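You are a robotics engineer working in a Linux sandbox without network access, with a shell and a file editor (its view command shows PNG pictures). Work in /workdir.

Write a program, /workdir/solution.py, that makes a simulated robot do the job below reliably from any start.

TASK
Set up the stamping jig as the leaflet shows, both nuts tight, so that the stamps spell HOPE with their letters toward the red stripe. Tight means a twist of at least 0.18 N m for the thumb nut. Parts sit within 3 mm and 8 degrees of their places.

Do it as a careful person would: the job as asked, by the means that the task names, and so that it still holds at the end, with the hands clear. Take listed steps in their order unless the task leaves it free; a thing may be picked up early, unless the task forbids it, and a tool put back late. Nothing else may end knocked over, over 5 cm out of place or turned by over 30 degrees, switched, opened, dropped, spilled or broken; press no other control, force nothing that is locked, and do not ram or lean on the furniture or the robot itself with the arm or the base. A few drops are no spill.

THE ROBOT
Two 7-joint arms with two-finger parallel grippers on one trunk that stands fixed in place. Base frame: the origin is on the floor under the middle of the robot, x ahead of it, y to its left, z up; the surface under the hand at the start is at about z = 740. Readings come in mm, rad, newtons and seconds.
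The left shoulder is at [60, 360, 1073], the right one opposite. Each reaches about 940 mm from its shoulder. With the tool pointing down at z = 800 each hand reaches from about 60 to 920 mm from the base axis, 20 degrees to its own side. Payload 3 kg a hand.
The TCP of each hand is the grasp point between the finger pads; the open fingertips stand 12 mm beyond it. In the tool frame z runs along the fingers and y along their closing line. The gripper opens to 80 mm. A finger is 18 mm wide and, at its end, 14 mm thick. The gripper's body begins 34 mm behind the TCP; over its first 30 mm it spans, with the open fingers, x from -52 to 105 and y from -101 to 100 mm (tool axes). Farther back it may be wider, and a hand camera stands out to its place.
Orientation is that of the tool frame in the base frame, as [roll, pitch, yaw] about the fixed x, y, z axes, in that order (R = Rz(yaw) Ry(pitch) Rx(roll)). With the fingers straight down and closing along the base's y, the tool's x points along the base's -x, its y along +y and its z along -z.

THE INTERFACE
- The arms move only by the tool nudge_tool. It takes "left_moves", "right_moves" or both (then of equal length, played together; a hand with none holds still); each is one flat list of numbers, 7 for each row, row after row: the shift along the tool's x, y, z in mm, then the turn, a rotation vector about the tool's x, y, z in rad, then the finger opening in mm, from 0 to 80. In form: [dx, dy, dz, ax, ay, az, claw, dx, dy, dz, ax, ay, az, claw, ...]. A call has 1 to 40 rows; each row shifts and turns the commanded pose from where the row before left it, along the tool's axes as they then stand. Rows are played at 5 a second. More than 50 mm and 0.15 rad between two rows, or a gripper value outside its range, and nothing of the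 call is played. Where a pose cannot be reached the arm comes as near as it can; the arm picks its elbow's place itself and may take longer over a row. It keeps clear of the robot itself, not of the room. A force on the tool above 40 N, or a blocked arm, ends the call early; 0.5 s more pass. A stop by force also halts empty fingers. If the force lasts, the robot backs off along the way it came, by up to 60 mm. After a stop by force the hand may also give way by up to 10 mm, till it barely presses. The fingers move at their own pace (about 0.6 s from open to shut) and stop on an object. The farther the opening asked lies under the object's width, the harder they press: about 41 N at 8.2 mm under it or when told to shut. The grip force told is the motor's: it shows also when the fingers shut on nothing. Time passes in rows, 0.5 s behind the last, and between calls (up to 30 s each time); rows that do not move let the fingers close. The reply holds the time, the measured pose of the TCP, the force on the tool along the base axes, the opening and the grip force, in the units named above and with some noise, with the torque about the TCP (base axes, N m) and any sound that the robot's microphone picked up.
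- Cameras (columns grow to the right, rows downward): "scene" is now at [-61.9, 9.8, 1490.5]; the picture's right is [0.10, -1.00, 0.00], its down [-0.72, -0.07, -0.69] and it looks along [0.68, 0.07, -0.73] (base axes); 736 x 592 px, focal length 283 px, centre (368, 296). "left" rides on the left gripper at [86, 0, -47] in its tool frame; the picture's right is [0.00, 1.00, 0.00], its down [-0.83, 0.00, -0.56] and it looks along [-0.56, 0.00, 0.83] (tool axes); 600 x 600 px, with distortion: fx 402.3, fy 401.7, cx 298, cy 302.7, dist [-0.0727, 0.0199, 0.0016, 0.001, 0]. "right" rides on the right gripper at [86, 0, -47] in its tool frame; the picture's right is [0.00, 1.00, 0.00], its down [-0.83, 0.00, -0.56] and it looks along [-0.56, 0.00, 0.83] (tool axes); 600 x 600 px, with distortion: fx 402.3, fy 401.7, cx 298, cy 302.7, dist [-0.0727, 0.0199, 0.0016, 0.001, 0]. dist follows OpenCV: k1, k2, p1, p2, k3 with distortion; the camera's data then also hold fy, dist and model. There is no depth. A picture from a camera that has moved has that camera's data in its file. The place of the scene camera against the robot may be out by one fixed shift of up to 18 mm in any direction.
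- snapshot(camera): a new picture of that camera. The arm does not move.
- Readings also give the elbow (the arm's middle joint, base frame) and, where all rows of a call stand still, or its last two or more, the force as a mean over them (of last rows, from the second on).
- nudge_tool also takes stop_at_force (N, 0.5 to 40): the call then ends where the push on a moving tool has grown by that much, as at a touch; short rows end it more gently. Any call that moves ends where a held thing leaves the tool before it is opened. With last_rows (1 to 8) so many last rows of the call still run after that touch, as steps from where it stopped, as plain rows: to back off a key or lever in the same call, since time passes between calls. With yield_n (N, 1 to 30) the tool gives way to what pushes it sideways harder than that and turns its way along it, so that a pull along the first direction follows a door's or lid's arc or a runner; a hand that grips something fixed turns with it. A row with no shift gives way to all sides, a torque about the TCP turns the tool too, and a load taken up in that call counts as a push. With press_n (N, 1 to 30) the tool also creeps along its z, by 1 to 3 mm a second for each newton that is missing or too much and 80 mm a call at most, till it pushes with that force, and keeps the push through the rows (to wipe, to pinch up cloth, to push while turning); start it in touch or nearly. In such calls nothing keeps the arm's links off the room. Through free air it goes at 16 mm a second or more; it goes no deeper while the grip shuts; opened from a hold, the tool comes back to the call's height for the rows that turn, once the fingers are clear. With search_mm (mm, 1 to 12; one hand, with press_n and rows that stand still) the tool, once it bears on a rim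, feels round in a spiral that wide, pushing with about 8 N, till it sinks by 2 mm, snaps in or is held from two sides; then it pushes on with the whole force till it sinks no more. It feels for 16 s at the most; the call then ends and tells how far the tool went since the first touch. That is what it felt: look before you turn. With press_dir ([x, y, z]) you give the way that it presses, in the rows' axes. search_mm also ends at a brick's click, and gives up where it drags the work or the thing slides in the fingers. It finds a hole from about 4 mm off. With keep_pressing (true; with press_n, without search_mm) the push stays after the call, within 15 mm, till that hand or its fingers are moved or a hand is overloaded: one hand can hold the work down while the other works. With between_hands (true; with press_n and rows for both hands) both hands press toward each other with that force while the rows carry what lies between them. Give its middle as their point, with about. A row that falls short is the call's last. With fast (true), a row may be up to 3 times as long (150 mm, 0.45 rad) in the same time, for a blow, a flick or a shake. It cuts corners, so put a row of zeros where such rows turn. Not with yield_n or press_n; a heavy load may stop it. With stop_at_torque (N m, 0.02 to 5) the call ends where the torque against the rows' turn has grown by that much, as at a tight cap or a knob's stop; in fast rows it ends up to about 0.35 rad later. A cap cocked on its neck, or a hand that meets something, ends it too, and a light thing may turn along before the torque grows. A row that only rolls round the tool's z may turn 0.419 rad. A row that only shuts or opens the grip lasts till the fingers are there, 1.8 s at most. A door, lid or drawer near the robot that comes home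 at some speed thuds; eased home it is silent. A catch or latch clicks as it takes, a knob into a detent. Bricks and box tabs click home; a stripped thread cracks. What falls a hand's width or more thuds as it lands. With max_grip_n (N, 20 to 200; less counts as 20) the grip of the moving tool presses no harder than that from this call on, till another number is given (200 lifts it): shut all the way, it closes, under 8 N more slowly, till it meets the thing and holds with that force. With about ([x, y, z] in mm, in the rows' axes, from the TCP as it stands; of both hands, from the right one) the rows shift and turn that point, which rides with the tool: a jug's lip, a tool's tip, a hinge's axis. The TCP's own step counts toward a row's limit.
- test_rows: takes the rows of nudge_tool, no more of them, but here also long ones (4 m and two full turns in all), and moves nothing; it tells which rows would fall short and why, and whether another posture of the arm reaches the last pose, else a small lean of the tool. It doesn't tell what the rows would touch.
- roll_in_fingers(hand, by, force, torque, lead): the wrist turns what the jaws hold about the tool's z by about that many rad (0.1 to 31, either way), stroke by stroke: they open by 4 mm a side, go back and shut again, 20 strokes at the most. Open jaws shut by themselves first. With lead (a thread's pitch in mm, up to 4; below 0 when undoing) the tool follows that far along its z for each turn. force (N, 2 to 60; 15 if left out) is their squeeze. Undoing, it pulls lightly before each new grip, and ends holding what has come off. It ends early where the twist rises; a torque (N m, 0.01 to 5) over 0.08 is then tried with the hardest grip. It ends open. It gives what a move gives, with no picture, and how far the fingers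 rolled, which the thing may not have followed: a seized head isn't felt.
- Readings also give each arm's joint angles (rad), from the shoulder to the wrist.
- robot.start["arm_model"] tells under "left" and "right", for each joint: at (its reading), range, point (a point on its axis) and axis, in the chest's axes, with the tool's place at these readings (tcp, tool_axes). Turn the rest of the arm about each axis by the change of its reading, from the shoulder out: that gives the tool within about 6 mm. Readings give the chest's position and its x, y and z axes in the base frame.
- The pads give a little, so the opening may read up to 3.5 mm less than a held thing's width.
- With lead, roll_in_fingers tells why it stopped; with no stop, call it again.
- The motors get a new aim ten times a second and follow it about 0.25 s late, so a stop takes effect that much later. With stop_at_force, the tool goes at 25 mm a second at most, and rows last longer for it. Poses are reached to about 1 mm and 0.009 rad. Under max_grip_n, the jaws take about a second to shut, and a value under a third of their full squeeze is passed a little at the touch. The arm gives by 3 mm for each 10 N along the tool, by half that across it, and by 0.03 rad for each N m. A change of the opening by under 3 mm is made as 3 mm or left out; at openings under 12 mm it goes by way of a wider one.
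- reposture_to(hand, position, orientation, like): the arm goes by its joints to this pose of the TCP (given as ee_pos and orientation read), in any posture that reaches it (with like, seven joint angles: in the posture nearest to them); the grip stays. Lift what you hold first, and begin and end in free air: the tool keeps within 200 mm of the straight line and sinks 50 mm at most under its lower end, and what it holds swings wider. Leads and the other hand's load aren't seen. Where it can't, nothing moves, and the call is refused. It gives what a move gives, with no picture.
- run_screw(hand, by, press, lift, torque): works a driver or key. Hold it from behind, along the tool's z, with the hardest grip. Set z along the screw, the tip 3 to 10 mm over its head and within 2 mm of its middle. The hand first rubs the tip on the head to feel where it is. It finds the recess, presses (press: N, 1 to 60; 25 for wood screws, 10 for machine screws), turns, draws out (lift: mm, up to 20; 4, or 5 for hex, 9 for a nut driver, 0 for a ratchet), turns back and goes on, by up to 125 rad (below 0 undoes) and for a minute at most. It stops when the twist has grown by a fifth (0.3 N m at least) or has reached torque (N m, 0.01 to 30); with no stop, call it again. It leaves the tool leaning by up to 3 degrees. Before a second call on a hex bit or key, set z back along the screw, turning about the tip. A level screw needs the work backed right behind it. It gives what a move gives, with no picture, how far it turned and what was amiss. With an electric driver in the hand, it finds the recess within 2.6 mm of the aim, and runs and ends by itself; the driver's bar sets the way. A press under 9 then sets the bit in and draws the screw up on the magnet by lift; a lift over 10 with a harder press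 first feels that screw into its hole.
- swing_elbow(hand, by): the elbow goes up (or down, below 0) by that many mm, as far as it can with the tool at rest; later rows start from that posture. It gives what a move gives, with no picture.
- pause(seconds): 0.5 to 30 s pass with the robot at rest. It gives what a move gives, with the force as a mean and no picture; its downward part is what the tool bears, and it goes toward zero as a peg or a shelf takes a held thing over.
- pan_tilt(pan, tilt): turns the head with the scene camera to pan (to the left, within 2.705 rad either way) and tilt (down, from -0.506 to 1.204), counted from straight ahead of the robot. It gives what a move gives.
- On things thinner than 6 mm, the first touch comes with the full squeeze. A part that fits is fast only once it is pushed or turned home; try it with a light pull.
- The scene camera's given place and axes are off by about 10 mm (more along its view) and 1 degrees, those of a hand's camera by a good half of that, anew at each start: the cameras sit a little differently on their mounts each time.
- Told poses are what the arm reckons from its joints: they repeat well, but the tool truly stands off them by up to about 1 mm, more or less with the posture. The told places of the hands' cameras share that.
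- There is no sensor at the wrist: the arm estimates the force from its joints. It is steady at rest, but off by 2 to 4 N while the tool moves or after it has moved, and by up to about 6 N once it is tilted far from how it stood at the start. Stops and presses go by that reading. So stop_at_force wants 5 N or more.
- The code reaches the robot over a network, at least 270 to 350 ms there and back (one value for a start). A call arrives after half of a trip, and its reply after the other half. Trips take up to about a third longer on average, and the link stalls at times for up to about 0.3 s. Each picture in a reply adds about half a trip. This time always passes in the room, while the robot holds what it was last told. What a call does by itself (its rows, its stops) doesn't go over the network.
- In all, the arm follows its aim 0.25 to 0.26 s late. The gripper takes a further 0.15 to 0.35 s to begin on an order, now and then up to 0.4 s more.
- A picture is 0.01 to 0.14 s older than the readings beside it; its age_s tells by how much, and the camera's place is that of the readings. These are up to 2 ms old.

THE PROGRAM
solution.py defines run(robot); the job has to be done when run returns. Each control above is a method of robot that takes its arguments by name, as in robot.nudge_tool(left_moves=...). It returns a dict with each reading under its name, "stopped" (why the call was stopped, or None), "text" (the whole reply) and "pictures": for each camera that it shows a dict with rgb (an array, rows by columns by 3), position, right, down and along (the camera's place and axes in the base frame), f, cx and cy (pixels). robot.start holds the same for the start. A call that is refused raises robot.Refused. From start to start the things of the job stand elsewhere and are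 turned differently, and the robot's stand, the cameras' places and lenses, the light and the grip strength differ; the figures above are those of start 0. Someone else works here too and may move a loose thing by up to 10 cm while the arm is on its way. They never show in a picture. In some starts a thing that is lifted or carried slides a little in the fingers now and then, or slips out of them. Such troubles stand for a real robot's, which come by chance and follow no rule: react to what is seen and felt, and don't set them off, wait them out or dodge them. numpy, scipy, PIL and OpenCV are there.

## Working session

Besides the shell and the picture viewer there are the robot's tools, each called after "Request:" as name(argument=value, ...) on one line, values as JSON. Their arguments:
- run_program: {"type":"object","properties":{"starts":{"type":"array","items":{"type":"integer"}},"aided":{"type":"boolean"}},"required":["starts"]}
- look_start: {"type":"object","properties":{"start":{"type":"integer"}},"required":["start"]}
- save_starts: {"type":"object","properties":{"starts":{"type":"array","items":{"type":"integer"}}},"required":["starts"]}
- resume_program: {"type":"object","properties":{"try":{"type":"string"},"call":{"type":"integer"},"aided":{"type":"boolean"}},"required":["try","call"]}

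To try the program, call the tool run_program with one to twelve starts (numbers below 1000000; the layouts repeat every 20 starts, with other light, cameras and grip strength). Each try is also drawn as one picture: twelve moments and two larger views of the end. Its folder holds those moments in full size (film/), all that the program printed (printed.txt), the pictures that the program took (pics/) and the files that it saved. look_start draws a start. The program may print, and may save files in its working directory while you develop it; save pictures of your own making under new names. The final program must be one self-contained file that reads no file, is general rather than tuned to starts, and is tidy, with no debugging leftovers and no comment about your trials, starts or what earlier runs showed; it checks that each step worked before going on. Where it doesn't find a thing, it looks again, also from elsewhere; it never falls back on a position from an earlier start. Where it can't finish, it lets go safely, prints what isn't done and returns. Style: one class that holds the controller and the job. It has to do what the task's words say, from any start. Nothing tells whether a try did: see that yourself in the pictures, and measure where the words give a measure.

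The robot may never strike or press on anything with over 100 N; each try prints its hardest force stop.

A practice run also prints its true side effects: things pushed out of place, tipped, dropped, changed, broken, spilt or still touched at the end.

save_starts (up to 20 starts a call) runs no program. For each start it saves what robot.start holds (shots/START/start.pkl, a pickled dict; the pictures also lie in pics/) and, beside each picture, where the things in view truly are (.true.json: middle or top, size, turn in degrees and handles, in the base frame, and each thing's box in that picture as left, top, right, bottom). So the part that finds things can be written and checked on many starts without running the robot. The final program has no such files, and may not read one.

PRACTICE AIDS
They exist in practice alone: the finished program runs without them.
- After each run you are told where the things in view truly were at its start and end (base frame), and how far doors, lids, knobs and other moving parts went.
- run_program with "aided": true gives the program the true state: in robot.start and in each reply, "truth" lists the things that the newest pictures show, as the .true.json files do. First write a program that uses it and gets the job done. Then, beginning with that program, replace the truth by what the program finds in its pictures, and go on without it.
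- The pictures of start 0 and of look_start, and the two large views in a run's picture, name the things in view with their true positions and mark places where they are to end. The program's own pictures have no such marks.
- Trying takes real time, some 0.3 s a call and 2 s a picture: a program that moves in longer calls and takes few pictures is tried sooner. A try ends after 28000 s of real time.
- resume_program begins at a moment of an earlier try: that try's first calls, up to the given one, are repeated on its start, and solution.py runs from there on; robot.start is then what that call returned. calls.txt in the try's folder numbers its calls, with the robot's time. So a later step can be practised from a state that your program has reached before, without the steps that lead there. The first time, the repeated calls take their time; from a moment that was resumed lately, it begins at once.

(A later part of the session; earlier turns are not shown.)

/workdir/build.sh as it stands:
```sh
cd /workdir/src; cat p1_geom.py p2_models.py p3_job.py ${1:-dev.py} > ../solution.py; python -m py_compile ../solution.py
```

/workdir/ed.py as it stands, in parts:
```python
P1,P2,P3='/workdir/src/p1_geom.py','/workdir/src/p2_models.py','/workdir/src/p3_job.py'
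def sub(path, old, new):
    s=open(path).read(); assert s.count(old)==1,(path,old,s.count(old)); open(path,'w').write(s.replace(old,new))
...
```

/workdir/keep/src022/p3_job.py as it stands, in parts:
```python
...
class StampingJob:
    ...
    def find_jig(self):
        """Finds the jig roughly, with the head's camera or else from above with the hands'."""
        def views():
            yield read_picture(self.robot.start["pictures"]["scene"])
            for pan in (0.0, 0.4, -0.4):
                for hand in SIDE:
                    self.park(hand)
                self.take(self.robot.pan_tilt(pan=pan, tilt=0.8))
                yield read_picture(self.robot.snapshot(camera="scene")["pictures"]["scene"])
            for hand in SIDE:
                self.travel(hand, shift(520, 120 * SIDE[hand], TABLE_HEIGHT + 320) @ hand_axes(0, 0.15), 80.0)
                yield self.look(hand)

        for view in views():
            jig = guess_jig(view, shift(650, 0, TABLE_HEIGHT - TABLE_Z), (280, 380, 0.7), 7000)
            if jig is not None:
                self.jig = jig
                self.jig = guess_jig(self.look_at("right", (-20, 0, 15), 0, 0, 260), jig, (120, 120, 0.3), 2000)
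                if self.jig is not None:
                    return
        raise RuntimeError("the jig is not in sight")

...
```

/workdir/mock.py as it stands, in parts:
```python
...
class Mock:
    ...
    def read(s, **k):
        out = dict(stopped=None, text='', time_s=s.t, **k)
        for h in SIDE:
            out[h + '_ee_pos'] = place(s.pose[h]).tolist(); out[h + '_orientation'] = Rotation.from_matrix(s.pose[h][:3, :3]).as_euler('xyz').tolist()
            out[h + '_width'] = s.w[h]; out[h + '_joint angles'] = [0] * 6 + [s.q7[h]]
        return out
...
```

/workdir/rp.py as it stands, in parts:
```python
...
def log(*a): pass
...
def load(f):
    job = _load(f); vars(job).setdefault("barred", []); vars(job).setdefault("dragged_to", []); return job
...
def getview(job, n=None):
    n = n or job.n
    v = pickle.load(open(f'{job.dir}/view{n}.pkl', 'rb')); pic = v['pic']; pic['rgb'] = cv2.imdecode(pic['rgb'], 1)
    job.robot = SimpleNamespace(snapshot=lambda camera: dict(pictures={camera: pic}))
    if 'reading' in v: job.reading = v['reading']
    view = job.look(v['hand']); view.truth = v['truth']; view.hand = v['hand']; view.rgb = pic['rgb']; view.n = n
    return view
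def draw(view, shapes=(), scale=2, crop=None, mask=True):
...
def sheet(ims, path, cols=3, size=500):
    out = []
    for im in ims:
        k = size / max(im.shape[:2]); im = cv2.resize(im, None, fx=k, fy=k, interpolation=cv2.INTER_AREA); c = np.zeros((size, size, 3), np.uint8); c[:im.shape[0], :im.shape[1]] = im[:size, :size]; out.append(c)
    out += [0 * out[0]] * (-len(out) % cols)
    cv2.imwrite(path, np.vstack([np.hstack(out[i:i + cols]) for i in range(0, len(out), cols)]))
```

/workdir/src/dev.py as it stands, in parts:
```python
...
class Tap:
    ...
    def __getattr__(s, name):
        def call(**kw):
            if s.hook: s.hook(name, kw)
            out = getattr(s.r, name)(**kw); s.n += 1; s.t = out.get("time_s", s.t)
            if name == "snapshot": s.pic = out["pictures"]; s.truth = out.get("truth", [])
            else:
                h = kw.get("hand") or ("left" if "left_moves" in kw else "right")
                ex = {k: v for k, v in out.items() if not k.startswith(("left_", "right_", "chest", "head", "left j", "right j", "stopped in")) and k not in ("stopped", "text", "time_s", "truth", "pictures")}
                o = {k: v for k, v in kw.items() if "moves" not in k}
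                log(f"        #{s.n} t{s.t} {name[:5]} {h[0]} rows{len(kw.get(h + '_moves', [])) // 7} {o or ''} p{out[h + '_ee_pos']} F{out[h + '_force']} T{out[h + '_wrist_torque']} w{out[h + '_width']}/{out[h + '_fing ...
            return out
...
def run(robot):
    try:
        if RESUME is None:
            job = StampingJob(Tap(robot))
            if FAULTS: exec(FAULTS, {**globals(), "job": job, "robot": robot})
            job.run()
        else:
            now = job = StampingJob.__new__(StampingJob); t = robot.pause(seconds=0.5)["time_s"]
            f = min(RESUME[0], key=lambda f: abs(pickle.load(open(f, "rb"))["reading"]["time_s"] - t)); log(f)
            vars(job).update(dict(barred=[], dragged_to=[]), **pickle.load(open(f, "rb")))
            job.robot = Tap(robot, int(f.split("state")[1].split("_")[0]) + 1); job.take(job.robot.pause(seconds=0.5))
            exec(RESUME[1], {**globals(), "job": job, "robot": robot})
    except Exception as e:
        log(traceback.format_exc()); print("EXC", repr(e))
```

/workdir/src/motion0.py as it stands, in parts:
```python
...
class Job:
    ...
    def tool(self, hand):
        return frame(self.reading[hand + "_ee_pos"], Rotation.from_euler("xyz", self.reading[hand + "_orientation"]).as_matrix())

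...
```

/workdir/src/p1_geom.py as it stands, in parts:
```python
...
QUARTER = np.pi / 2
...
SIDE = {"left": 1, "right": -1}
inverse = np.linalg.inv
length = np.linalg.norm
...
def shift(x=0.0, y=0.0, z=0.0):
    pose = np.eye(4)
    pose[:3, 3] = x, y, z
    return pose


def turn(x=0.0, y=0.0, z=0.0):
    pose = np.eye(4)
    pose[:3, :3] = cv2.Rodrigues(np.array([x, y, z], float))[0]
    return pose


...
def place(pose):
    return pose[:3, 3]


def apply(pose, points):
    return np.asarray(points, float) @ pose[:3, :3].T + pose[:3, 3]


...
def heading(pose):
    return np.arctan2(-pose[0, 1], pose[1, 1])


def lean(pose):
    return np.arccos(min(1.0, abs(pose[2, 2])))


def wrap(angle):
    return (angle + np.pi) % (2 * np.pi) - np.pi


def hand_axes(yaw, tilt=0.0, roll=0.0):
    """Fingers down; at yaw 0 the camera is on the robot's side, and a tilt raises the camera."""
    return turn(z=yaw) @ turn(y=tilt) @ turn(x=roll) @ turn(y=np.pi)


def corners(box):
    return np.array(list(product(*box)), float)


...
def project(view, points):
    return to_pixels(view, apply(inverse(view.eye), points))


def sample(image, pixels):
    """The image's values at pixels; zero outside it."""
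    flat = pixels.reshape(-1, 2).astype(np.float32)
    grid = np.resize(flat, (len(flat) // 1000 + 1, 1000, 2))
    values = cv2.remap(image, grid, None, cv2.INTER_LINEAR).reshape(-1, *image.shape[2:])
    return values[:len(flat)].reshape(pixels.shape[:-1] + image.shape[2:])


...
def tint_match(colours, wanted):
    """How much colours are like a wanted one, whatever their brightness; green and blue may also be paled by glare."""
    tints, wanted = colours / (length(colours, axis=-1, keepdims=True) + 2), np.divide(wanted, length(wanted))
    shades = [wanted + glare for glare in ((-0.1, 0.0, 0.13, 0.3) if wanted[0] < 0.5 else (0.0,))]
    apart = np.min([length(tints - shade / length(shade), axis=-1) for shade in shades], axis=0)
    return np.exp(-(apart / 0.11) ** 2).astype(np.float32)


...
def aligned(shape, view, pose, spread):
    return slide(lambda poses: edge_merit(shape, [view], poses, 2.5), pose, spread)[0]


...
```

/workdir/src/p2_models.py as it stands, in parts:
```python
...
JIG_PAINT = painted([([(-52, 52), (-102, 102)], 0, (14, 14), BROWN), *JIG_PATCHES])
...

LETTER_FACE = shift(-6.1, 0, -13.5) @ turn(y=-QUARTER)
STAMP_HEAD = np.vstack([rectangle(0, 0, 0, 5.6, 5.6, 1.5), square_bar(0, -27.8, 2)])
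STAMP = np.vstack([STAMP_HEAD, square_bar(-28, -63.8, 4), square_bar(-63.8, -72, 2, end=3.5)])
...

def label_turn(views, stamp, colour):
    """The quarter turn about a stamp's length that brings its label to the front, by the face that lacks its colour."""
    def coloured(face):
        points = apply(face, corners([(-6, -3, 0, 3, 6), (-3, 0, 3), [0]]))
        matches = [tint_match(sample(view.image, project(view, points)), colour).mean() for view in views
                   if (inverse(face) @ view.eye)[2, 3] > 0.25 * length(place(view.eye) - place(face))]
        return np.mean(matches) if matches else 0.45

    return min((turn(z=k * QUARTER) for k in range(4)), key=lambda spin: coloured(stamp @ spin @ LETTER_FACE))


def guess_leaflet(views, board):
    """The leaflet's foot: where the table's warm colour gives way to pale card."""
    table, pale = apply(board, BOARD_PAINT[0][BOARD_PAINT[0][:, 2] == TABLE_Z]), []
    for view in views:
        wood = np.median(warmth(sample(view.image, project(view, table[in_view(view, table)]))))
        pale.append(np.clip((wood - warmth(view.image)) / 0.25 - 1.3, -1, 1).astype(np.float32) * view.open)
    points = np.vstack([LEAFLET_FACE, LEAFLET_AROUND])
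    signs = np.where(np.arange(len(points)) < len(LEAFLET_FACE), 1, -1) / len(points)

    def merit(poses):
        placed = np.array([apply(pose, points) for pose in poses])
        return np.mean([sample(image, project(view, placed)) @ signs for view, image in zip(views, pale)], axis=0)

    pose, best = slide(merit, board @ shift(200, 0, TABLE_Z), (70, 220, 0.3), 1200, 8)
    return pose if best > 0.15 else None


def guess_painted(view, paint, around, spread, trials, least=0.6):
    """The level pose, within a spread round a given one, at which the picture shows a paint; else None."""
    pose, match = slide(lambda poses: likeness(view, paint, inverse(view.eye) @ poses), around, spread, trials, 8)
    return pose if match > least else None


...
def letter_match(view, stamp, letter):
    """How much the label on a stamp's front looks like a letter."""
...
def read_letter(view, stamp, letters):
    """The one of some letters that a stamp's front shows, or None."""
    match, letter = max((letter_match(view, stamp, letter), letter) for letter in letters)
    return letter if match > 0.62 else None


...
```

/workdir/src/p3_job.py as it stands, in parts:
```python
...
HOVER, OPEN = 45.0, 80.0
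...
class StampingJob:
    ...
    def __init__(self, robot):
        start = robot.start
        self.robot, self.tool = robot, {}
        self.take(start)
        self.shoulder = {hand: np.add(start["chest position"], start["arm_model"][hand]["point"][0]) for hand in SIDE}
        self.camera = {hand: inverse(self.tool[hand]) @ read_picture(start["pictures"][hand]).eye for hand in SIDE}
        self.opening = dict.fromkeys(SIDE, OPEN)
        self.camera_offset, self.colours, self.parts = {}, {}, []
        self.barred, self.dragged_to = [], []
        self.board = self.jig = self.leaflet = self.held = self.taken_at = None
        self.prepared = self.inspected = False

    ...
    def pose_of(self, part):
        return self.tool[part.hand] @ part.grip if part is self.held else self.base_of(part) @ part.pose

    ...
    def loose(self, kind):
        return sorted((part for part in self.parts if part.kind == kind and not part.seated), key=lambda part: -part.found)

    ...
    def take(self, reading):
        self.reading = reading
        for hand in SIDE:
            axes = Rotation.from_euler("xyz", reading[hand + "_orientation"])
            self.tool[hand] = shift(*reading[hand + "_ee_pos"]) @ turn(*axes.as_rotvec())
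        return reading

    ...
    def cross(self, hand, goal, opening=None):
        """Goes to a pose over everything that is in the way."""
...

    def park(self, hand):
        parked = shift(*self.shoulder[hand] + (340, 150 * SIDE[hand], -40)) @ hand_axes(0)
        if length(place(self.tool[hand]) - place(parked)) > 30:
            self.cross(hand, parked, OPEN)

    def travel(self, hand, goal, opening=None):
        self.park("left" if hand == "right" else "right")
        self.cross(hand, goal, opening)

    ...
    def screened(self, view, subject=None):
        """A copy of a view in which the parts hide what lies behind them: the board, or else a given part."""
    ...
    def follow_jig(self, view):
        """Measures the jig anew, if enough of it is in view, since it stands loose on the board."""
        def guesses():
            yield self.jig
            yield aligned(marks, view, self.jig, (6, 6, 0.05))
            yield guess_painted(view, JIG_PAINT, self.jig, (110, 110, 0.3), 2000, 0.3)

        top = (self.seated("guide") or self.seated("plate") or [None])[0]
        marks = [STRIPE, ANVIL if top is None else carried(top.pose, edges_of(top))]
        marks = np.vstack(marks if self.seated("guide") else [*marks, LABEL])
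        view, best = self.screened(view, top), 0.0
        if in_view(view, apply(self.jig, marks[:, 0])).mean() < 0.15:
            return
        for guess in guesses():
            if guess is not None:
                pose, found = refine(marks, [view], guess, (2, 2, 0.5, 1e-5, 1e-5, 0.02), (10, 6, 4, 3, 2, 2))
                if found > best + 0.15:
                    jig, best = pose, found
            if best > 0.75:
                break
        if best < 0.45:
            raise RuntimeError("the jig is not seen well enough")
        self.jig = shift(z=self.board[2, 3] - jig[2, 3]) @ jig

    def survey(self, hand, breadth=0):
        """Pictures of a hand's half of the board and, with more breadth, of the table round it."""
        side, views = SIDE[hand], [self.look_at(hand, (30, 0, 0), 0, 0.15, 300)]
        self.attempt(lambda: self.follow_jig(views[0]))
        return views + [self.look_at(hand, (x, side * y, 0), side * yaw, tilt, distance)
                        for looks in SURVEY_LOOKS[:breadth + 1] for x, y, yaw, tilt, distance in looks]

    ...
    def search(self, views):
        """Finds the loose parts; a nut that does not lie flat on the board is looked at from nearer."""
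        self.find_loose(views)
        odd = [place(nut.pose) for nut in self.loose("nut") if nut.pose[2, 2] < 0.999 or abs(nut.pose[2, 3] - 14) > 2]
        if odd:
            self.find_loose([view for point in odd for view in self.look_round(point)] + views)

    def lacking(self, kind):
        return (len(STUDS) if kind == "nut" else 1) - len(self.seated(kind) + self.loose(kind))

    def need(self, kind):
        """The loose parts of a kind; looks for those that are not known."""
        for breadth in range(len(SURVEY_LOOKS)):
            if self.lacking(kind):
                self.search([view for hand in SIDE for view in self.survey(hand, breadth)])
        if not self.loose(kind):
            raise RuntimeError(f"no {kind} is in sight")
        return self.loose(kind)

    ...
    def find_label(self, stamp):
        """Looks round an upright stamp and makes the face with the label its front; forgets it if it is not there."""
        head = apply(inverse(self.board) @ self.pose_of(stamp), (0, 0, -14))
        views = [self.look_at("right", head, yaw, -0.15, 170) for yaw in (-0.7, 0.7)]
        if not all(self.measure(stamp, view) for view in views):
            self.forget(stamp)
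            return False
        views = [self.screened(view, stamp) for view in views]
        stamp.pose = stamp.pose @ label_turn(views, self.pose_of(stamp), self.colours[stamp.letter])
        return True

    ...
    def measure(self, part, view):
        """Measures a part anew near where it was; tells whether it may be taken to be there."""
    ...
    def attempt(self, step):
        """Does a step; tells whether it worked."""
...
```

```bash
cd /workdir && export OMP_NUM_THREADS=1 OPENBLAS_NUM_THREADS=1 && grep -n -E "find_label|measure\(stampP|< measure|does not|> move\(|< move " runs/028_start78/log.txt | grep -E "find_label|does not|stampP" | cut -c1-190 | head -60
```

```text
123:  > find_label(stampH<[  65. -245.   72.] yaw90.0 lean0.0>) #435
131:  < find_label True  cpu0.6
136:  > move(stampP<[-36.5  18.8  23.2] yaw81.5 lean89.4>,(right),(.),(<[  65. -205.   72.] yaw90.0 lean0.0>,<[  65. -165.   72.] yaw90.0 lean0.0>,<[  65. -125.   72.] yaw90.0 lean0.0>)) #44
145:    > measure(stampP<[-36.5  18.8  23.2] yaw81.5 lean89.4>,view442) #442
146:    < measure True 0.95 stampP<[-38.   18.6  23.2] yaw98.4 lean89.8> ERR[-1.4 -0.6 -3. ] tilt90 yaw-176.0 cpu0.3
212:  > move(stampP<[ -55.  -193.6    5.1] yaw116.9 lean89.7>,(right),(.),(<[  65. -205.   72.] yaw90.0 lean0.0>,<[  65. -165.   72.] yaw90.0 lean0.0>,<[  65. -125.   72.] yaw90.0 lean0.0>))
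218:    > measure(stampP<[ -55.  -193.6    5.1] yaw116.9 lean89.7>,view469) #469
219:    < measure True 0.95 stampP<[ -55.3 -193.5    5. ] yaw154.0 lean88.7> ERR[ 0.3 -0.5 -1.9] tilt90 yaw-174.0 cpu0.3
248:  > find_label(stampP<[  65. -205.   72.] yaw90.0 lean0.0>) #481
252:   > measure(stampP<[  65. -205.   72.] yaw90.0 lean0.0>,view484) #486
253:   < measure True 0.80 stampP<[  64.8 -204.6   72. ] yaw89.7 lean0.0> ERR[-0.4  1.  -0.1] tilt0 yaw-179.0 cpu0.2
254:   > measure(stampP<[  64.8 -204.6   72. ] yaw89.7 lean0.0>,view486) #486
255:   < measure True 0.99 stampP<[  64.2 -206.2   72. ] yaw91.9 lean0.0> ERR[-1.  -0.5 -0.1] tilt0 yaw-179.0 cpu0.2
256:  < find_label True  cpu0.6
311:  > move(stampP<[  64.2 -206.2   72. ] yaw91.9 lean0.0>,(right,left),(.,.),(<[  0.  -10.  101.3] yaw-0.0 lean0.0>)) #502
317:    > measure(stampP<[  64.2 -206.2   72. ] yaw91.9 lean0.0>,view505) #505
318:    < measure True 0.98 stampP<[  65.9 -205.6   71.9] yaw92.1 lean0.0> ERR[ 0.7  0.1 -0.2] tilt0 yaw-179.0 cpu0.2
357:   > measure(stampP<[  0.  -10.  101.3] yaw-0.0 lean0.0>,view521) #521
358:   < measure True 0.78 stampP<[  0.4 -11.3 101.4] yaw-1.5 lean0.0> ERR[-0.  -1.4  0.3] tilt0 yaw90.0 cpu0.1
384:   > measure(stampP<[  0.  -10.  101.3] yaw-0.0 lean0.0>,view524) #524
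385:   < measure True 0.81 stampP<[ -0.6 -10.3 101.4] yaw-0.4 lean0.0> ERR[-0.9 -0.6  0.3] tilt0 yaw90.0 cpu0.1
388: ! inspect: the stamp does not show its letter
400:   > find_label(stampP<[ -1.9 -10.7 101.3] yaw0.2 lean0.0>) #530
403:    > measure(stampP<[ -1.9 -10.7 101.3] yaw0.2 lean0.0>,view532) #534
404:    < measure True 0.98 stampP<[ -2.6 -10.6 101.1] yaw0.5 lean0.0> ERR[-0.8  0.1  0.1] tilt0 yaw90.0 cpu0.2
405:    > measure(stampP<[ -2.6 -10.6 101.1] yaw0.5 lean0.0>,view534) #534
406:    < measure True 0.97 stampP<[ -2.6 -11.6 101.1] yaw0.8 lean0.0> ERR[-0.7 -0.9 -0. ] tilt0 yaw90.0 cpu0.2
407:   < find_label True  cpu0.5
413:  > move(stampP<[ -2.6 -11.6 101.1] yaw-89.2 lean0.0>,(right,left),(.,.),(<[  0.  -10.  101.3] yaw-0.0 lean0.0>)) #534
417:  > move(stampP<[ -2.6 -11.6 101.1] yaw-89.2 lean0.0>,(right),(.,.,.,.),(<[  65. -245.   72.] yaw-0.0 lean0.0>,<[  65. -205.   72.] yaw-0.0 lean0.0>,<[  65. -165.   72.] yaw-0.0 lean0.0>
423:    > measure(stampP<[ -2.6 -11.6 101.1] yaw-89.2 lean0.0>,view537) #537
424:    < measure True 0.78 stampP<[ -1.8 -12.  101.1] yaw-90.4 lean0.0> ERR[ 0.1 -1.3  0. ] tilt0 yaw90.0 cpu0.1
466:  > move(stampP<[  65. -245.   72.] yaw-0.0 lean0.0>,(right,left),(.,.),(<[  0.  -10.  101.3] yaw-0.0 lean0.0>)) #558
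472:    > measure(stampP<[  65. -245.   72.] yaw-0.0 lean0.0>,view561) #561
473:    < measure True 0.97 stampP<[  64.4 -247.1   72.1] yaw0.1 lean0.0> ERR[ 0.2 -1.4  0. ] tilt0 yaw180.0 cpu0.2
510:   > measure(stampP<[  0.  -10.  101.3] yaw-0.0 lean0.0>,view575) #575
511:   < measure True 1.00 stampP<[ -0.2 -11.5 101.4] yaw1.3 lean0.0> ERR[-0.7 -0.7  0.3] tilt0 yaw-179.0 cpu0.2
537:   > measure(stampP<[  0.  -10.  101.3] yaw-0.0 lean0.0>,view578) #578
538:   < measure True 0.80 stampP<[ -0.6 -10.5 101.4] yaw1.3 lean0.0> ERR[-1.   0.1  0.3] tilt0 yaw-179.0 cpu0.2
541: ! inspect: the stamp does not show its letter
556:   > find_label(stampP<[ -2.5 -11.6 101.5] yaw-178.7 lean0.0>) #590
559:    > measure(stampP<[ -2.5 -11.6 101.5] yaw-178.7 lean0.0>,view592) #594
560:    < measure True 0.80 stampP<[ -2.6 -10.7 101.5] yaw178.8 lean0.0> ERR[-0.7  1.   0.4] tilt0 yaw-179.0 cpu0.2
561:    > measure(stampP<[ -2.6 -10.7 101.5] yaw178.8 lean0.0>,view594) #594
562:    < measure True 0.95 stampP<[ -2.7 -11.9 101.4] yaw179.5 lean0.0> ERR[-0.8 -0.2  0.3] tilt0 yaw-179.0 cpu0.2
563:   < find_label True  cpu0.6
569:  > move(stampP<[ -2.7 -11.9 101.4] yaw-90.5 lean0.0>,(right,left),(.,.),(<[  0.  -10.  101.3] yaw-0.0 lean0.0>)) #594
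573:  > move(stampP<[ -2.7 -11.9 101.4] yaw-90.5 lean0.0>,(right),(.,.,.,.),(<[  65. -245.   72.] yaw-0.0 lean0.0>,<[  65. -205.   72.] yaw-0.0 lean0.0>,<[  65. -165.   72.] yaw-0.0 lean0.0>
579:    > measure(stampP<[ -2.7 -11.9 101.4] yaw-90.5 lean0.0>,view597) #597
580:    < measure True 1.00 stampP<[ -2.6 -12.5 101.5] yaw-88.8 lean0.0> ERR[-0.7 -0.8  0.4] tilt0 yaw-179.0 cpu0.2
615:  > move(stampP<[  65. -245.   72.] yaw-0.0 lean0.0>,(right,left),(.,.),(<[  0.  -10.  101.3] yaw-0.0 lean0.0>)) #611
621:    > measure(stampP<[  65. -245.   72.] yaw-0.0 lean0.0>,view614) #614
622:    < measure True 0.95 stampP<[  65.  -245.7   72. ] yaw-0.1 lean0.0> ERR[-0.2 -1.  -0.1] tilt0 yaw-90.0 cpu0.2
659:   > measure(stampP<[  0.  -10.  101.3] yaw-0.0 lean0.0>,view628) #628
660:   < measure True 0.78 stampP<[  0.2 -11.7 101.4] yaw-1.2 lean0.0> ERR[-0.2 -0.8  0.3] tilt0 yaw-90.0 cpu0.2
686:   > measure(stampP<[  0.  -10.  101.3] yaw-0.0 lean0.0>,view631) #631
687:   < measure True 0.72 stampP<[ -0.5 -10.4 101.4] yaw1.0 lean0.0> ERR[-0.6  0.5  0.3] tilt0 yaw-90.0 cpu0.2
```

```bash
cd /workdir && export OMP_NUM_THREADS=1 OPENBLAS_NUM_THREADS=1 && cat > t46.py <<'EOF'
from rp import *
ims=[]
d="runs/028_start78"
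for n,vs in ((486,(484,486)),(534,(532,534)),(594,(592,594))):
    job=load(f"{d}/state{n}_measure.pkl"); st=[p for p in job.parts if p.letter=="P"][0]
    print(job.colours["P"])
    for k in vs:
        v=getview(job,k); job.measure(st,v); P=job.pose_of(st)
        ims.append(draw(job.screened(v,st),[(STAMP_HEAD[::3],P)],4,crop=30))
        for q in range(4):
            face=P@turn(z=q*QUARTER)@LETTER_FACE
            pts=apply(face, corners([(-6, -3, 0, 3, 6), (-3, 0, 3), [0]]))
            c=(inverse(face) @ v.eye)[2, 3]/length(place(v.eye) - place(face))
            if c>0.1:
                col=sample(v.image, project(v, pts)); print(k,q,f"cos{c:.2f}",np.median(col,0),f"{tint_match(col,job.colours['P']).mean():.2f}", f"letter {letter_match(v,P@turn(z=q*QUARTER),'P'):.2f}")
sheet(ims,"v/a.png",3,400)
EOF
python t46.py
```

```text
[0.14 0.41 0.16]
484 2 cos0.40 [79.74 79.3  57.06] 0.00 letter 0.89
484 3 cos0.51 [11.44 58.82  7.6 ] 0.04 letter 0.38
486 0 cos0.41 [21.41 53.98  5.68] 0.01 letter 0.41
486 3 cos0.51 [12.26 69.34 12.18] 0.12 letter 0.19
[0.14 0.41 0.16]
532 0 cos0.50 [23.83 65.48 12.65] 0.14 letter 0.31
532 3 cos0.42 [15.66 29.93  1.13] 0.00 letter 0.31
534 0 cos0.50 [21.77 64.29 11.97] 0.16 letter 0.37
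534 1 cos0.41 [11.37 32.13  1.46] 0.00 letter 0.23
[0.14 0.41 0.16]
592 1 cos0.40 [44.68 38.11 15.64] 0.00 letter 0.83
592 2 cos0.52 [23.56 66.26 12.51] 0.16 letter 0.31
594 2 cos0.50 [25.72 73.89 15.05] 0.20 letter 0.15
594 3 cos0.43 [14.55 37.14  1.8 ] 0.00 letter 0.26
```

View /workdir/v/a.png

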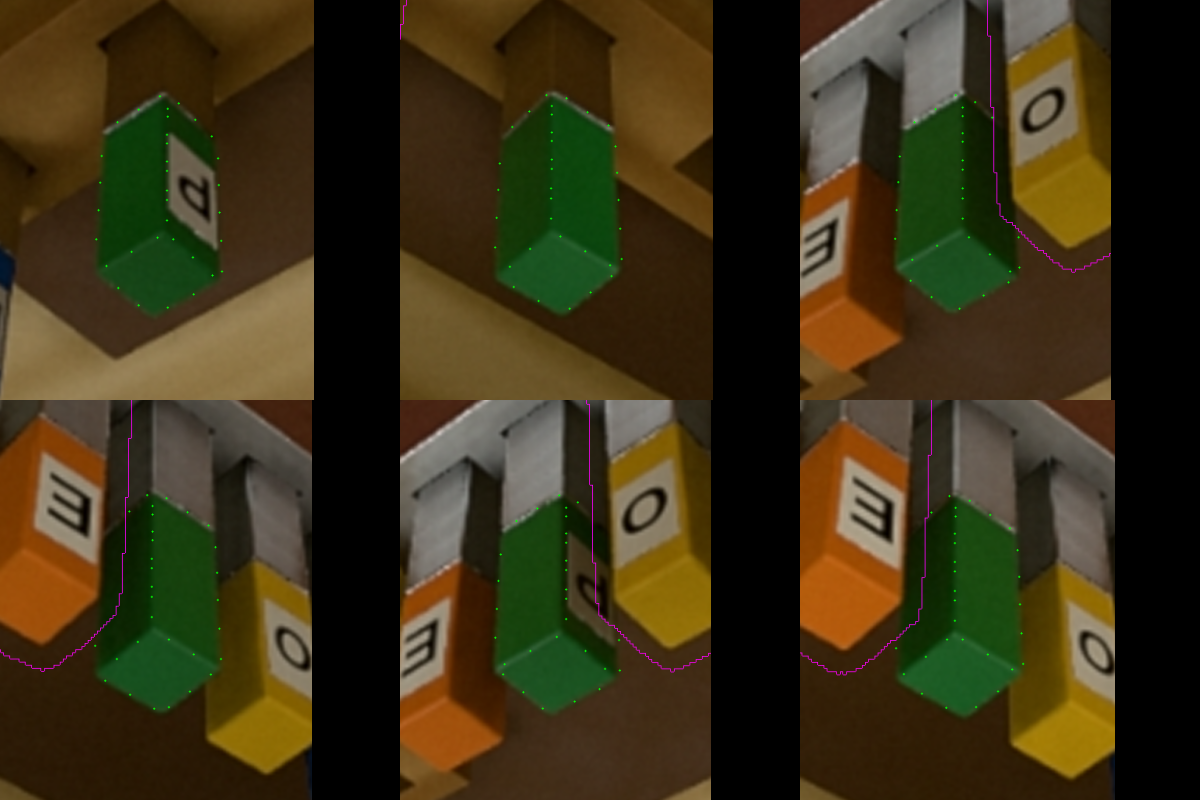

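```bash
cd /workdir && export OMP_NUM_THREADS=1 OPENBLAS_NUM_THREADS=1 && cat > t47.py <<'EOF'
from rp import *
for d in sorted(glob.glob("runs/02[3-9]_start*")+glob.glob("runs/03[01]_start*")):
    if not os.path.exists(d+"/log.txt"): continue
    L=open(d+"/log.txt").read().split("\n"); on=False
    for l in L:
        m=re.search(r"> find_label\(stamp(\w)",l)
        if m: on=m[1]; vs=[]
        m=re.search(r"> measure\(stamp.*view(\d+)\) #(\d+)",l)
        if on and m: vs.append(int(m[1])); n=int(m[2])
        m=re.search(r"< measure.* yaw(\S+) cpu",l)
        if on and m: ty=m[1]
        if on and "find_label" in l and l.strip()[0] in "<!":
            letter,on=on,False
            if len(vs)<2: continue
            job=load(f"{d}/state{n}_measure.pkl"); st=[p for p in job.parts if p.letter==letter][0]
            if lean(st.pose)>0.5: continue
            S=np.full((2,4),np.nan)
            for i,k in enumerate(vs):
                v=getview(job,k); job.measure(st,v); P=job.pose_of(st)
                for q in range(4):
                    face=P@turn(z=q*QUARTER)@LETTER_FACE
                    if (inverse(face) @ v.eye)[2, 3]/length(place(v.eye) - place(face))>0.25: S[i,q]=letter_match(v,P@turn(z=q*QUARTER),letter)
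            try: tq=round(float(wrap(np.radians(float(ty)+90)-heading(P)))/QUARTER)%4
            except: tq=None
            print(d[5:],n,letter,"true",tq,np.fmax(S[0],S[1]),np.fmin(S[0],S[1]))
EOF
python t47.py
```

```text
023_start41 232 O true 0 [0.81 0.13  nan 0.38] [0.7  0.13  nan 0.38]
023_start41 271 P true 0 [0.93 0.34  nan 0.21] [0.93 0.34  nan 0.21]
026_start60 430 O true 0 [0.74  nan 0.24 0.26] [0.74  nan 0.24 0.2 ]
027_start64 512 H true 0 [0.93 0.14  nan 0.09] [0.88 0.14  nan 0.09]
027_start64 530 O true 0 [0.81 0.1   nan 0.21] [0.79 0.1   nan 0.21]
027_start64 766 P true 2 [0.39  nan 0.82 0.5 ] [ 0.39   nan  0.82 -0.02]
027_start64 822 O true 2 [0.31 0.14  nan 0.17] [0.2  0.14  nan 0.17]
027_start66 282 H true 0 [0.94 0.03  nan 0.33] [0.91 0.03  nan 0.33]
027_start66 304 O true 0 [0.82 0.38  nan 0.17] [0.78 0.38  nan 0.17]
027_start66 380 P true 2 [0.46  nan 0.86 0.3 ] [0.46  nan 0.86 0.1 ]
027_start69 316 H true 0 [0.93 0.05  nan 0.24] [0.89 0.05  nan 0.24]
027_start69 390 P true 0 [0.94 0.3   nan 0.28] [0.87 0.3   nan 0.28]
027_start70 410 H true 3 [0.31  nan 0.18 0.94] [0.31  nan 0.18 0.93]
027_start70 631 P true 2 [0.44  nan 0.83 0.37] [0.44  nan 0.83 0.07]
027_start70 661 E true 1 [0.43 0.81  nan 0.46] [0.27 0.81  nan 0.46]
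027_start70 680 E true 1 [0.42 0.82  nan 0.47] [0.41 0.82  nan 0.47]
027_start70 699 E true 1 [0.44 0.82  nan 0.4 ] [0.38 0.82  nan 0.4 ]
027_start70 718 E true 1 [0.53 0.83  nan 0.39] [0.43 0.83  nan 0.39]
027_start70 737 E true 1 [0.5  0.82  nan 0.27] [0.42 0.82  nan 0.27]
027_start70 756 E true 1 [0.44 0.82  nan 0.25] [0.28 0.82  nan 0.25]
027_start70 775 E true 1 [0.31 0.79  nan 0.21] [0.31 0.79  nan 0.21]
027_start70 795 E true 1 [0.4  0.83  nan 0.36] [0.32 0.83  nan 0.36]
027_start70 814 E true 1 [0.36 0.81  nan 0.33] [0.28 0.81  nan 0.33]
027_start70 833 E true 1 [0.54 0.81  nan 0.16] [0.47 0.81  nan 0.16]
027_start70 852 E true 1 [0.56 0.82  nan 0.32] [0.46 0.82  nan 0.32]
027_start70 871 E true 1 [0.36 0.83  nan 0.32] [0.32 0.83  nan 0.32]
027_start70 890 E true 1 [0.48 0.85  nan 0.43] [0.42 0.85  nan 0.43]
027_start70 909 E true 1 [0.4  0.82  nan 0.24] [0.39 0.82  nan 0.24]
027_start70 928 E true 1 [0.47 0.81  nan 0.22] [0.34 0.81  nan 0.22]
027_start70 947 E true 1 [0.49 0.79  nan 0.17] [0.43 0.79  nan 0.17]
027_start70 966 E true 1 [0.47 0.82  nan 0.34] [0.37 0.82  nan 0.34]
027_start70 985 E true 1 [0.53 0.8   nan 0.21] [0.46 0.8   nan 0.21]
027_start70 1005 E true 1 [0.46 0.82  nan 0.45] [0.38 0.82  nan 0.45]
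027_start70 1026 E true 1 [0.45 0.82  nan 0.21] [0.44 0.82  nan 0.21]
027_start70 1045 E true 1 [0.39 0.83  nan 0.37] [0.31 0.83  nan 0.37]
027_start70 1064 E true 1 [0.41 0.83  nan 0.44] [0.23 0.83  nan 0.44]
027_start70 1084 E true 1 [0.39 0.81  nan 0.24] [0.29 0.81  nan 0.24]
027_start72 367 H true 0 [0.95 0.19  nan 0.1 ] [0.92 0.19  nan 0.1 ]
027_start72 585 P true 2 [0.44  nan 0.85 0.43] [0.44  nan 0.85 0.34]
027_start72 670 O true 2 [0.33 0.1   nan 0.21] [0.1  0.1   nan 0.21]
027_start78 317 O true 0 [0.83 0.16  nan 0.26] [0.77 0.16  nan 0.26]
027_start79 295 H true 0 [0.94 0.06  nan 0.16] [0.93 0.06  nan 0.16]
028_start78 440 H true 2 [0.12  nan 0.88 0.35] [0.12  nan 0.88 0.12]
028_start78 486 P true 2 [0.41  nan 0.89 0.38] [0.41  nan 0.89 0.19]
028_start78 534 P true 2 [0.37 0.23  nan 0.31] [0.31 0.23  nan 0.31]
028_start78 594 P true 1 [ nan 0.83 0.31 0.26] [ nan 0.83 0.15 0.26]
```

```bash
cd /workdir && cat ed.py && cat > /tmp/e.py <<'EOF'
from ed import *
import re
p2=open("src/p2_models.py").read(); p3=open("src/p3_job.py").read()
def rep(s,a,b):
    assert s.count(a)==1,(s.count(a),a); return s.replace(a,b)
i=p2.index("def label_turn"); j=p2.index("def guess_leaflet")
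p2=p2[:i]+p2[j:]
p2=rep(p2,'''    return letter if match > 0.62 else None
''','''    return letter if match > LEGIBLE else None


def label_turn(views, stamp, letter):
    """The quarter turn about a stamp's length that brings its label to the front, be it from the face not seen."""
    def match(pose):
        eyes = [apply(inverse(pose @ LETTER_FACE), place(view.eye)) for view in views]
        return max((letter_match(view, pose, letter) for view, eye in zip(views, eyes) if eye[2] > 0.25 * length(eye)),
                   default=LEGIBLE)

    return max((turn(z=k * QUARTER) for k in range(4)), key=lambda spin: match(stamp @ spin))
''')
p2=rep(p2,"LETTER_FACE = shift(-6.1, 0, -13.5) @ turn(y=-QUARTER)\n","LETTER_FACE, LEGIBLE = shift(-6.1, 0, -13.5) @ turn(y=-QUARTER), 0.62\n")
p3=rep(p3,'''        views = [self.screened(view, stamp) for view in views]
        stamp.pose = stamp.pose @ label_turn(views, self.pose_of(stamp), self.colours[stamp.letter])
''','''        stamp.pose = stamp.pose @ label_turn(views, self.pose_of(stamp), stamp.letter)
''')
p3=rep(p3,'''            yield self.jig
            yield aligned(marks, view, self.jig, (6, 6, 0.05))
            yield guess_painted(view, JIG_PAINT, self.jig, (110, 110, 0.3), 2000, 0.3)
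''','''            last = shift(z=self.board[2, 3] - self.jig[2, 3]) @ self.jig
            yield last
            yield aligned(marks, view, last, (6, 6, 0.05))
            yield guess_painted(view, JIG_PAINT, last, (110, 110, 0.3), 2000, 0.3)
''')
p3=rep(p3,"        self.jig = shift(z=self.board[2, 3] - jig[2, 3]) @ jig\n","        self.jig = jig\n")
p3=rep(p3,'''            if self.lacking(kind):
                self.search(''','''            if self.lacking(kind) and (breadth == 0 or not self.loose(kind)):
                self.search(''')
p3=rep(p3,'''    def park(self, hand):
        parked = shift(*self.shoulder[hand] + (340, 150 * SIDE[hand], -40)) @ hand_axes(0)
        if length(place(self.tool[hand]) - place(parked)) > 30:
            self.cross(hand, parked, OPEN)

    def travel(self, hand, goal, opening=None):
        self.park("left" if hand == "right" else "right")
''','''    def wound_up(self, hand):
        """Whether the arm has drifted into a twisted posture, from which it reaches less far and less truly."""
        return np.abs(self.reading[hand + "_joint angles"][0:5:2]).max() > 1.6

    def park(self, hand):
        parked = self.shoulder[hand] + (340, 150 * SIDE[hand], -40)
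        if length(place(self.tool[hand]) - parked) > 30:
            self.cross(hand, shift(*parked) @ hand_axes(0), OPEN)
        if self.wound_up(hand):
            self.attempt(lambda: self.take(self.robot.reposture_to(
                hand=hand, position=parked.tolist(), orientation=[np.pi, 0.0, np.pi], like=self.posture[hand])))

    def travel(self, hand, goal, opening=None):
        self.park("left" if hand == "right" else "right")
        if self.wound_up(hand) and not self.held:
            self.park(hand)
''')
p3=rep(p3,'''        self.opening = dict.fromkeys(SIDE, OPEN)
''','''        self.posture = {hand: [float(angle) for angle in start[hand + "_joint angles"]] for hand in SIDE}
        self.opening = dict.fromkeys(SIDE, OPEN)
''')
open("src/p2_models.py","w").write(p2); open("src/p3_job.py","w").write(p3)
d=open("src/dev.py").read()
d=rep(d,"dict(barred=[], dragged_to=[])","dict(barred=[], dragged_to=[], posture={h: [0, 0, 0, 2.1, 0, 1.07, 0.1] for h in SIDE})")
d=rep(d,"q7 {out[h + '_joint angles'][6]}\"","q {np.round(out[h + '_joint angles'], 1)} e{out[h + '_elbow'][2]:.0f}\"")
open("src/dev.py","w").write(d)
EOF
PYTHONPATH=. python /tmp/e.py && sh build.sh && python - <<'EOF'
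import pickle,glob
for f in sorted(glob.glob('/workdir/shots/*/start.pkl')):
    s=pickle.load(open(f,'rb')); print(f.split('/')[-2], s['left_joint angles'], s['right_joint angles'])
EOF
```

```text
P1,P2,P3='/workdir/src/p1_geom.py','/workdir/src/p2_models.py','/workdir/src/p3_job.py'
def sub(path, old, new):
    s=open(path).read(); assert s.count(old)==1,(path,old,s.count(old)); open(path,'w').write(s.replace(old,new))
def between(path, a, b, new):
    s=open(path).read(); assert s.count(a)==1,(a,s.count(a)); i=s.index(a); j=s.index(b,i+1); open(path,'w').write(s[:i]+new+s[j:])
0 [0.176, 0.162, 0.093, 1.881, -0.017, 1.098, 0.276] [0.007, -0.201, 0.08, 2.292, 0.017, 1.049, 0.077]
1 [0.236, 0.216, 0.077, 1.78, -0.017, 1.143, 0.319] [0.182, -0.082, 0.091, 2.103, 0.01, 1.122, 0.267]
10 [0.11, 0.002, 0.037, 2.133, 0.0, 1.007, 0.147] [0.08, -0.122, 0.052, 2.344, 0.009, 0.92, 0.129]
11 [0.19, 0.077, 0.079, 2.021, -0.007, 1.044, 0.272] [0.087, 0.19, 0.073, 2.012, -0.017, 0.939, 0.169]
12 [0.096, -0.298, 0.117, 2.424, 0.04, 1.016, 0.188] [0.112, 0.086, 0.086, 2.009, -0.012, 1.044, 0.195]
13 [0.171, -0.269, 0.166, 2.419, 0.052, 0.988, 0.302] [0.026, -0.157, 0.082, 2.428, 0.017, 0.871, 0.096]
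14 [0.12, -0.234, 0.141, 2.361, 0.038, 1.012, 0.239] [0.192, 0.194, 0.077, 2.011, -0.019, 0.937, 0.278]
15 [0.188, -0.154, 0.087, 2.393, 0.017, 0.902, 0.265] [0.347, 0.003, 0.07, 2.094, 0.0, 1.042, 0.417]
16 [0.215, -0.325, 0.145, 2.354, 0.052, 1.11, 0.33] [0.099, -0.056, 0.087, 2.066, 0.007, 1.131, 0.183]
17 [0.456, -0.086, 0.143, 2.246, 0.016, 0.979, 0.588] [-0.148, -0.117, 0.014, 2.382, 0.0, 0.878, -0.133]
18 [0.225, 0.304, 0.113, 1.74, -0.038, 1.098, 0.353] [0.052, -0.038, 0.023, 2.265, 0.002, 0.915, 0.073]
19 [0.169, 0.171, 0.08, 1.822, -0.016, 1.15, 0.253] [0.096, -0.368, 0.105, 2.454, 0.045, 1.054, 0.173]
2 [0.176, -0.305, 0.138, 2.457, 0.051, 0.988, 0.281] [0.244, 0.086, 0.093, 2.056, -0.009, 1.0, 0.342]
3 [0.126, -0.188, 0.105, 2.354, 0.024, 0.976, 0.215] [0.255, -0.115, 0.098, 2.224, 0.012, 1.033, 0.344]
4 [0.246, -0.243, 0.124, 2.293, 0.033, 1.089, 0.351] [0.089, -0.051, 0.045, 2.072, 0.002, 1.119, 0.131]
5 [0.243, 0.042, 0.093, 2.185, -0.005, 0.915, 0.337] [0.098, -0.126, 0.075, 2.393, 0.012, 0.873, 0.164]
6 [0.063, -0.026, 0.042, 2.182, 0.002, 0.988, 0.105] [0.206, 0.286, 0.077, 1.892, -0.026, 0.963, 0.295]
7 [0.112, -0.161, 0.106, 2.218, 0.019, 1.084, 0.209] [0.202, -0.325, 0.147, 2.384, 0.052, 1.079, 0.316]
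8 [0.208, 0.175, 0.122, 1.97, -0.024, 0.997, 0.34] [0.169, -0.379, 0.127, 2.513, 0.056, 1.004, 0.258]
9 [0.12, -0.129, 0.103, 2.419, 0.017, 0.852, 0.211] [0.08, 0.079, 0.005, 2.04, 0.0, 1.023, 0.086]
```

```bash
cd /workdir && grep -n -E "^> attempt|^! |^ > (mount|tighten|inspect|prepare)" runs/023_start43/log.txt | cut -c1-80 | head -50 | tr '\n' ' '; python - <<'EOF'
import pickle,glob
d='/workdir/runs/023_start43'
for f in sorted(glob.glob(d+"/view*.pkl"), key=lambda f:int(f.split("view")[1][:-4])):
    r=pickle.load(open(f,'rb'))['reading']
    print(f.split('view')[1][:-4], round(r['left_joint angles'][2],1), round(r['right_joint angles'][2],1), end=' | ')
EOF
cat exp.py
```

```text
1:> attempt #0 2: > prepare() #0 53:> attempt #42 54: > mount_bar(plate) #42 112:> attempt #64 113: > mount_bar(guide) #64 128:> attempt #67 129: > mount_bar(guide) #67 156:> attempt #81 157: > mount_bar(guide) #81 184:> attempt #95 185: > mount_bar(guide) #95 212:> attempt #109 213: > mount_bar(guide) #109 240:> attempt #123 241: > mount_bar(guide) #123 268:> attempt #137 269: > mount_bar(guide) #137 296:> attempt #151 297: > mount_bar(guide) #151 324:> attempt #165 325: > mount_bar(guide) #165 352:> attempt #179 353: > mount_bar(guide) #179 380:> attempt #193 381: > mount_bar(guide) #193 408:> attempt #207 409: > mount_bar(guide) #207 436:> attempt #221 438:> attempt #221 3 -0.1 0.2 | 5 -0.1 0.2 | 7 -0.1 0.0 | 9 -0.1 0.3 | 11 -0.1 0.4 | 13 -0.1 0.8 | 15 -0.1 0.5 | 17 -0.1 0.2 | 19 -0.1 0.4 | 21 -0.1 0.5 | 23 -0.1 0.4 | 26 0.3 0.1 | 28 0.1 0.1 | 30 0.4 0.1 | 32 0.6 0.1 | 34 0.9 0.1 | 36 0.6 0.1 | 38 0.6 0.1 | 40 0.6 0.1 | 42 0.5 0.1 | 45 0.5 0.1 | 52 0.5 0.1 | 54 0.6 0.1 | 61 0.5 0.1 | 64 0.5 0.1 | 67 0.5 0.1 | 70 0.5 0.1 | 72 0.5 0.1 | 74 0.5 0.1 | 77 0.2 0.5 | 79 0.2 0.6 | 81 0.2 0.5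 | 84 0.6 0.2 | 86 0.7 0.2 | 88 0.6 0.2 | 91 0.3 0.6 | 93 0.3 0.7 | 95 0.3 0.6 | 98 0.7 0.3 | 100 0.8 0.3 | 102 0.7 0.3 | 105 0.4 0.7 | 107 0.4 0.8 | 109 0.4 0.7 | 112 0.8 0.4 | 114 0.9 0.4 | 116 0.8 0.4 | 119 0.5 0.7 | 121 0.5 0.9 | 123 0.5 0.9 | 126 0.9 0.5 | 128 1.0 0.5 | 130 1.0 0.5 | 133 0.7 0.9 | 135 0.7 1.0 | 137 0.7 0.9 | 140 2.2 0.6 | 142 2.3 0.6 | 144 2.0 0.6 | 147 0.8 0.9 | 149 0.7 1.0 | 151 0.7 1.0 | 154 2.1 0.7 | 156 2.2 0.7 | 158 1.9 0.7 | 161 0.8 2.2 | 163 0.8 2.3 | 165 0.8 2.0 | 168 2.0 0.7 | 170 2.1 0.7 | 172 1.9 0.7 | 175 0.9 2.2 | 177 0.9 2.2 | 179 0.9 2.0 | 182 2.0 0.8 | 184 2.1 0.8 | 186 1.8 0.8 | 189 0.9 2.1 | 191 0.9 2.2 | 193 0.9 1.9 | 196 1.9 0.8 | 198 2.0 0.8 | 200 1.7 0.8 | 203 1.0 2.1 | 205 1.0 2.1 | 207 1.0 1.9 | 210 1.8 0.9 | 212 1.9 0.9 | 214 1.7 0.9 | 217 1.0 2.0 | 219 1.0 2.0 | 221 1.0 1.8 | import sys,re,glob,pickle
code=open(sys.argv[1]).read(); fs=[]
for a in sys.argv[2:]:
    d,n=a.split(':'); f=sorted((int(re.search(r'state(\d+)',f)[1]),f) for f in glob.glob(f'/workdir/runs/{d}/state*_attempt.pkl'))
    k,f=[x for x in f if x[0]>=int(n)][0]; fs.append(f); print(d,k,pickle.load(open(f,'rb'))['reading']['time_s'])
s=''.join(open(f'src/{n}.py').read() for n in ('p1_geom','p2_models','p3_job','dev'))
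open('solution.py','w').write(s.replace('RESUME = None',f'RESUME = ({fs!r}, {code!r})'))
```

```bash
cd /workdir && python - <<'EOF'
from ed import *
sub(P3,'''    def wound_up(self, hand):
        """Whether the arm has drifted into a twisted posture, from which it reaches less far and less truly."""
        return np.abs(self.reading[hand + "_joint angles"][0:5:2]).max() > 1.6
''','''    def windup(self, hand):
        """How far an arm has drifted into a twisted posture, from which it reaches less far and less truly."""
        return np.abs(self.reading[hand + "_joint angles"][0:5:2]).max()
''')
sub(P3,'''        if self.wound_up(hand):
            self.attempt''','''        if self.windup(hand) > 0.8:
            self.attempt''')
sub(P3,"        if self.wound_up(hand) and not self.held:","        if self.windup(hand) > 1.6 and not self.held:")
EOF
cat > e2.txt <<'EOF'
for h in ("right","left"): job.survey(h, 2)
for h in ("right","left"): job.park(h)
EOF
python exp.py e2.txt 023_start43:165
```

```text
023_start43 165 460.2
```

Request:
resume_program(try="023_start43", call=165, aided=true)

```text
start 43: the program ran to its end; ended at 574 s after 56 calls; force stops 0; side effects: none; picture: runs/033_start43/film.png
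truly, at the start (base frame, mm): brass name plate middle [612.0, 240.0, 760.0], turned -90.0 degrees; stamp guide middle [682.0, 240.0, 759.0], turned -90.0 degrees; blue letter stamp middle [702.0, -155.0, 785.0], turned -90.0 degrees; yellow letter stamp middle [702.0, -75.0, 785.0], turned -90.0 degrees; green letter stamp middle [702.0, -195.0, 785.0], turned -90.0 degrees; orange letter stamp middle [702.0, -115.0, 785.0], turned -90.0 degrees; thumb nut middle [560.0, 175.0, 756.0], turned -107.0 degrees; thumb nut middle [595.0, -137.0, 756.0], turned -144.0 degrees; stamping jig middle [637.0, 50.0, 777.0], turned -90.0 degrees; brown job board middle [667.0, 50.0, 755.0], turned -90.0 degrees
truly, at the end (base frame, mm): brass name plate middle [637.0, 49.0, 778.0], turned -90.0 degrees; stamp guide middle [756.0, 182.0, 759.0], turned -94.0 degrees; blue letter stamp middle [702.0, -155.0, 785.0], turned -90.0 degrees; yellow letter stamp middle [702.0, -75.0, 785.0], turned -90.0 degrees; green letter stamp middle [702.0, -195.0, 785.0], turned -90.0 degrees; orange letter stamp middle [702.0, -115.0, 785.0], turned -90.0 degrees; thumb nut middle [560.0, 175.0, 756.0], turned -107.0 degrees; thumb nut middle [595.0, -137.0, 756.0], turned -144.0 degrees; teal mailer left inner wall middle [432.0, -586.0, 741.0], turned to -0.0 degrees (shut 90.0, open 0.0); teal mailer left wall top middle [432.0, -615.0, 741.0], turned to -0.0 degrees (shut 90.0, open 0.0); pendant box middle [522.0, -560.0, 749.0], turned -86.0 degrees; teal mailer left outer wall middle [432.0, -645.0, 741.0], turned to -0.0 degrees (shut 90.0, open 0.0); teal mailer left front ear middle [356.0, -653.0, 741.0], turned to -0.0 degrees (shut 90.0, open 0.0); teal mailer left back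 ear middle [509.0, -653.0, 741.0], turned to 0.0 degrees (shut 90.0, open 0.0); wax tin middle [612.0, -560.0, 748.0], turned -90.0 degrees; teal mailer left lid wing middle [587.0, -664.0, 741.0], turned to 0.0 degrees (shut 90.0, open 0.0)
truly, parts that move: teal mailer left inner wall turns from 90 (shut) to 0 (open) degrees: -0 at the start, -0 to -0 on the way, -0 at the end; teal mailer left wall top turns from 90 (shut) to 0 (open) degrees: -0 at the start, -0 to -0 on the way, -0 at the end; teal mailer left outer wall turns from 90 (shut) to 0 (open) degrees: -0 at the start, -0 to -0 on the way, -0 at the end; teal mailer left front ear turns from 90 (shut) to 0 (open) degrees: -0 at the start, -0 to -0 on the way, -0 at the end; teal mailer left back ear turns from 90 (shut) to 0 (open) degrees: 0 at the start, 0 to 0 on the way, 0 at the end; teal mailer left lid wing turns from 90 (shut) to 0 (open) degrees: 0 at the start, 0 to 0 on the way, 0 at the end; teal mailer lid turns from 90 (shut) to 0 (open) degrees: -0 at the start, -0 to -0 on the way, -0 at the end
```

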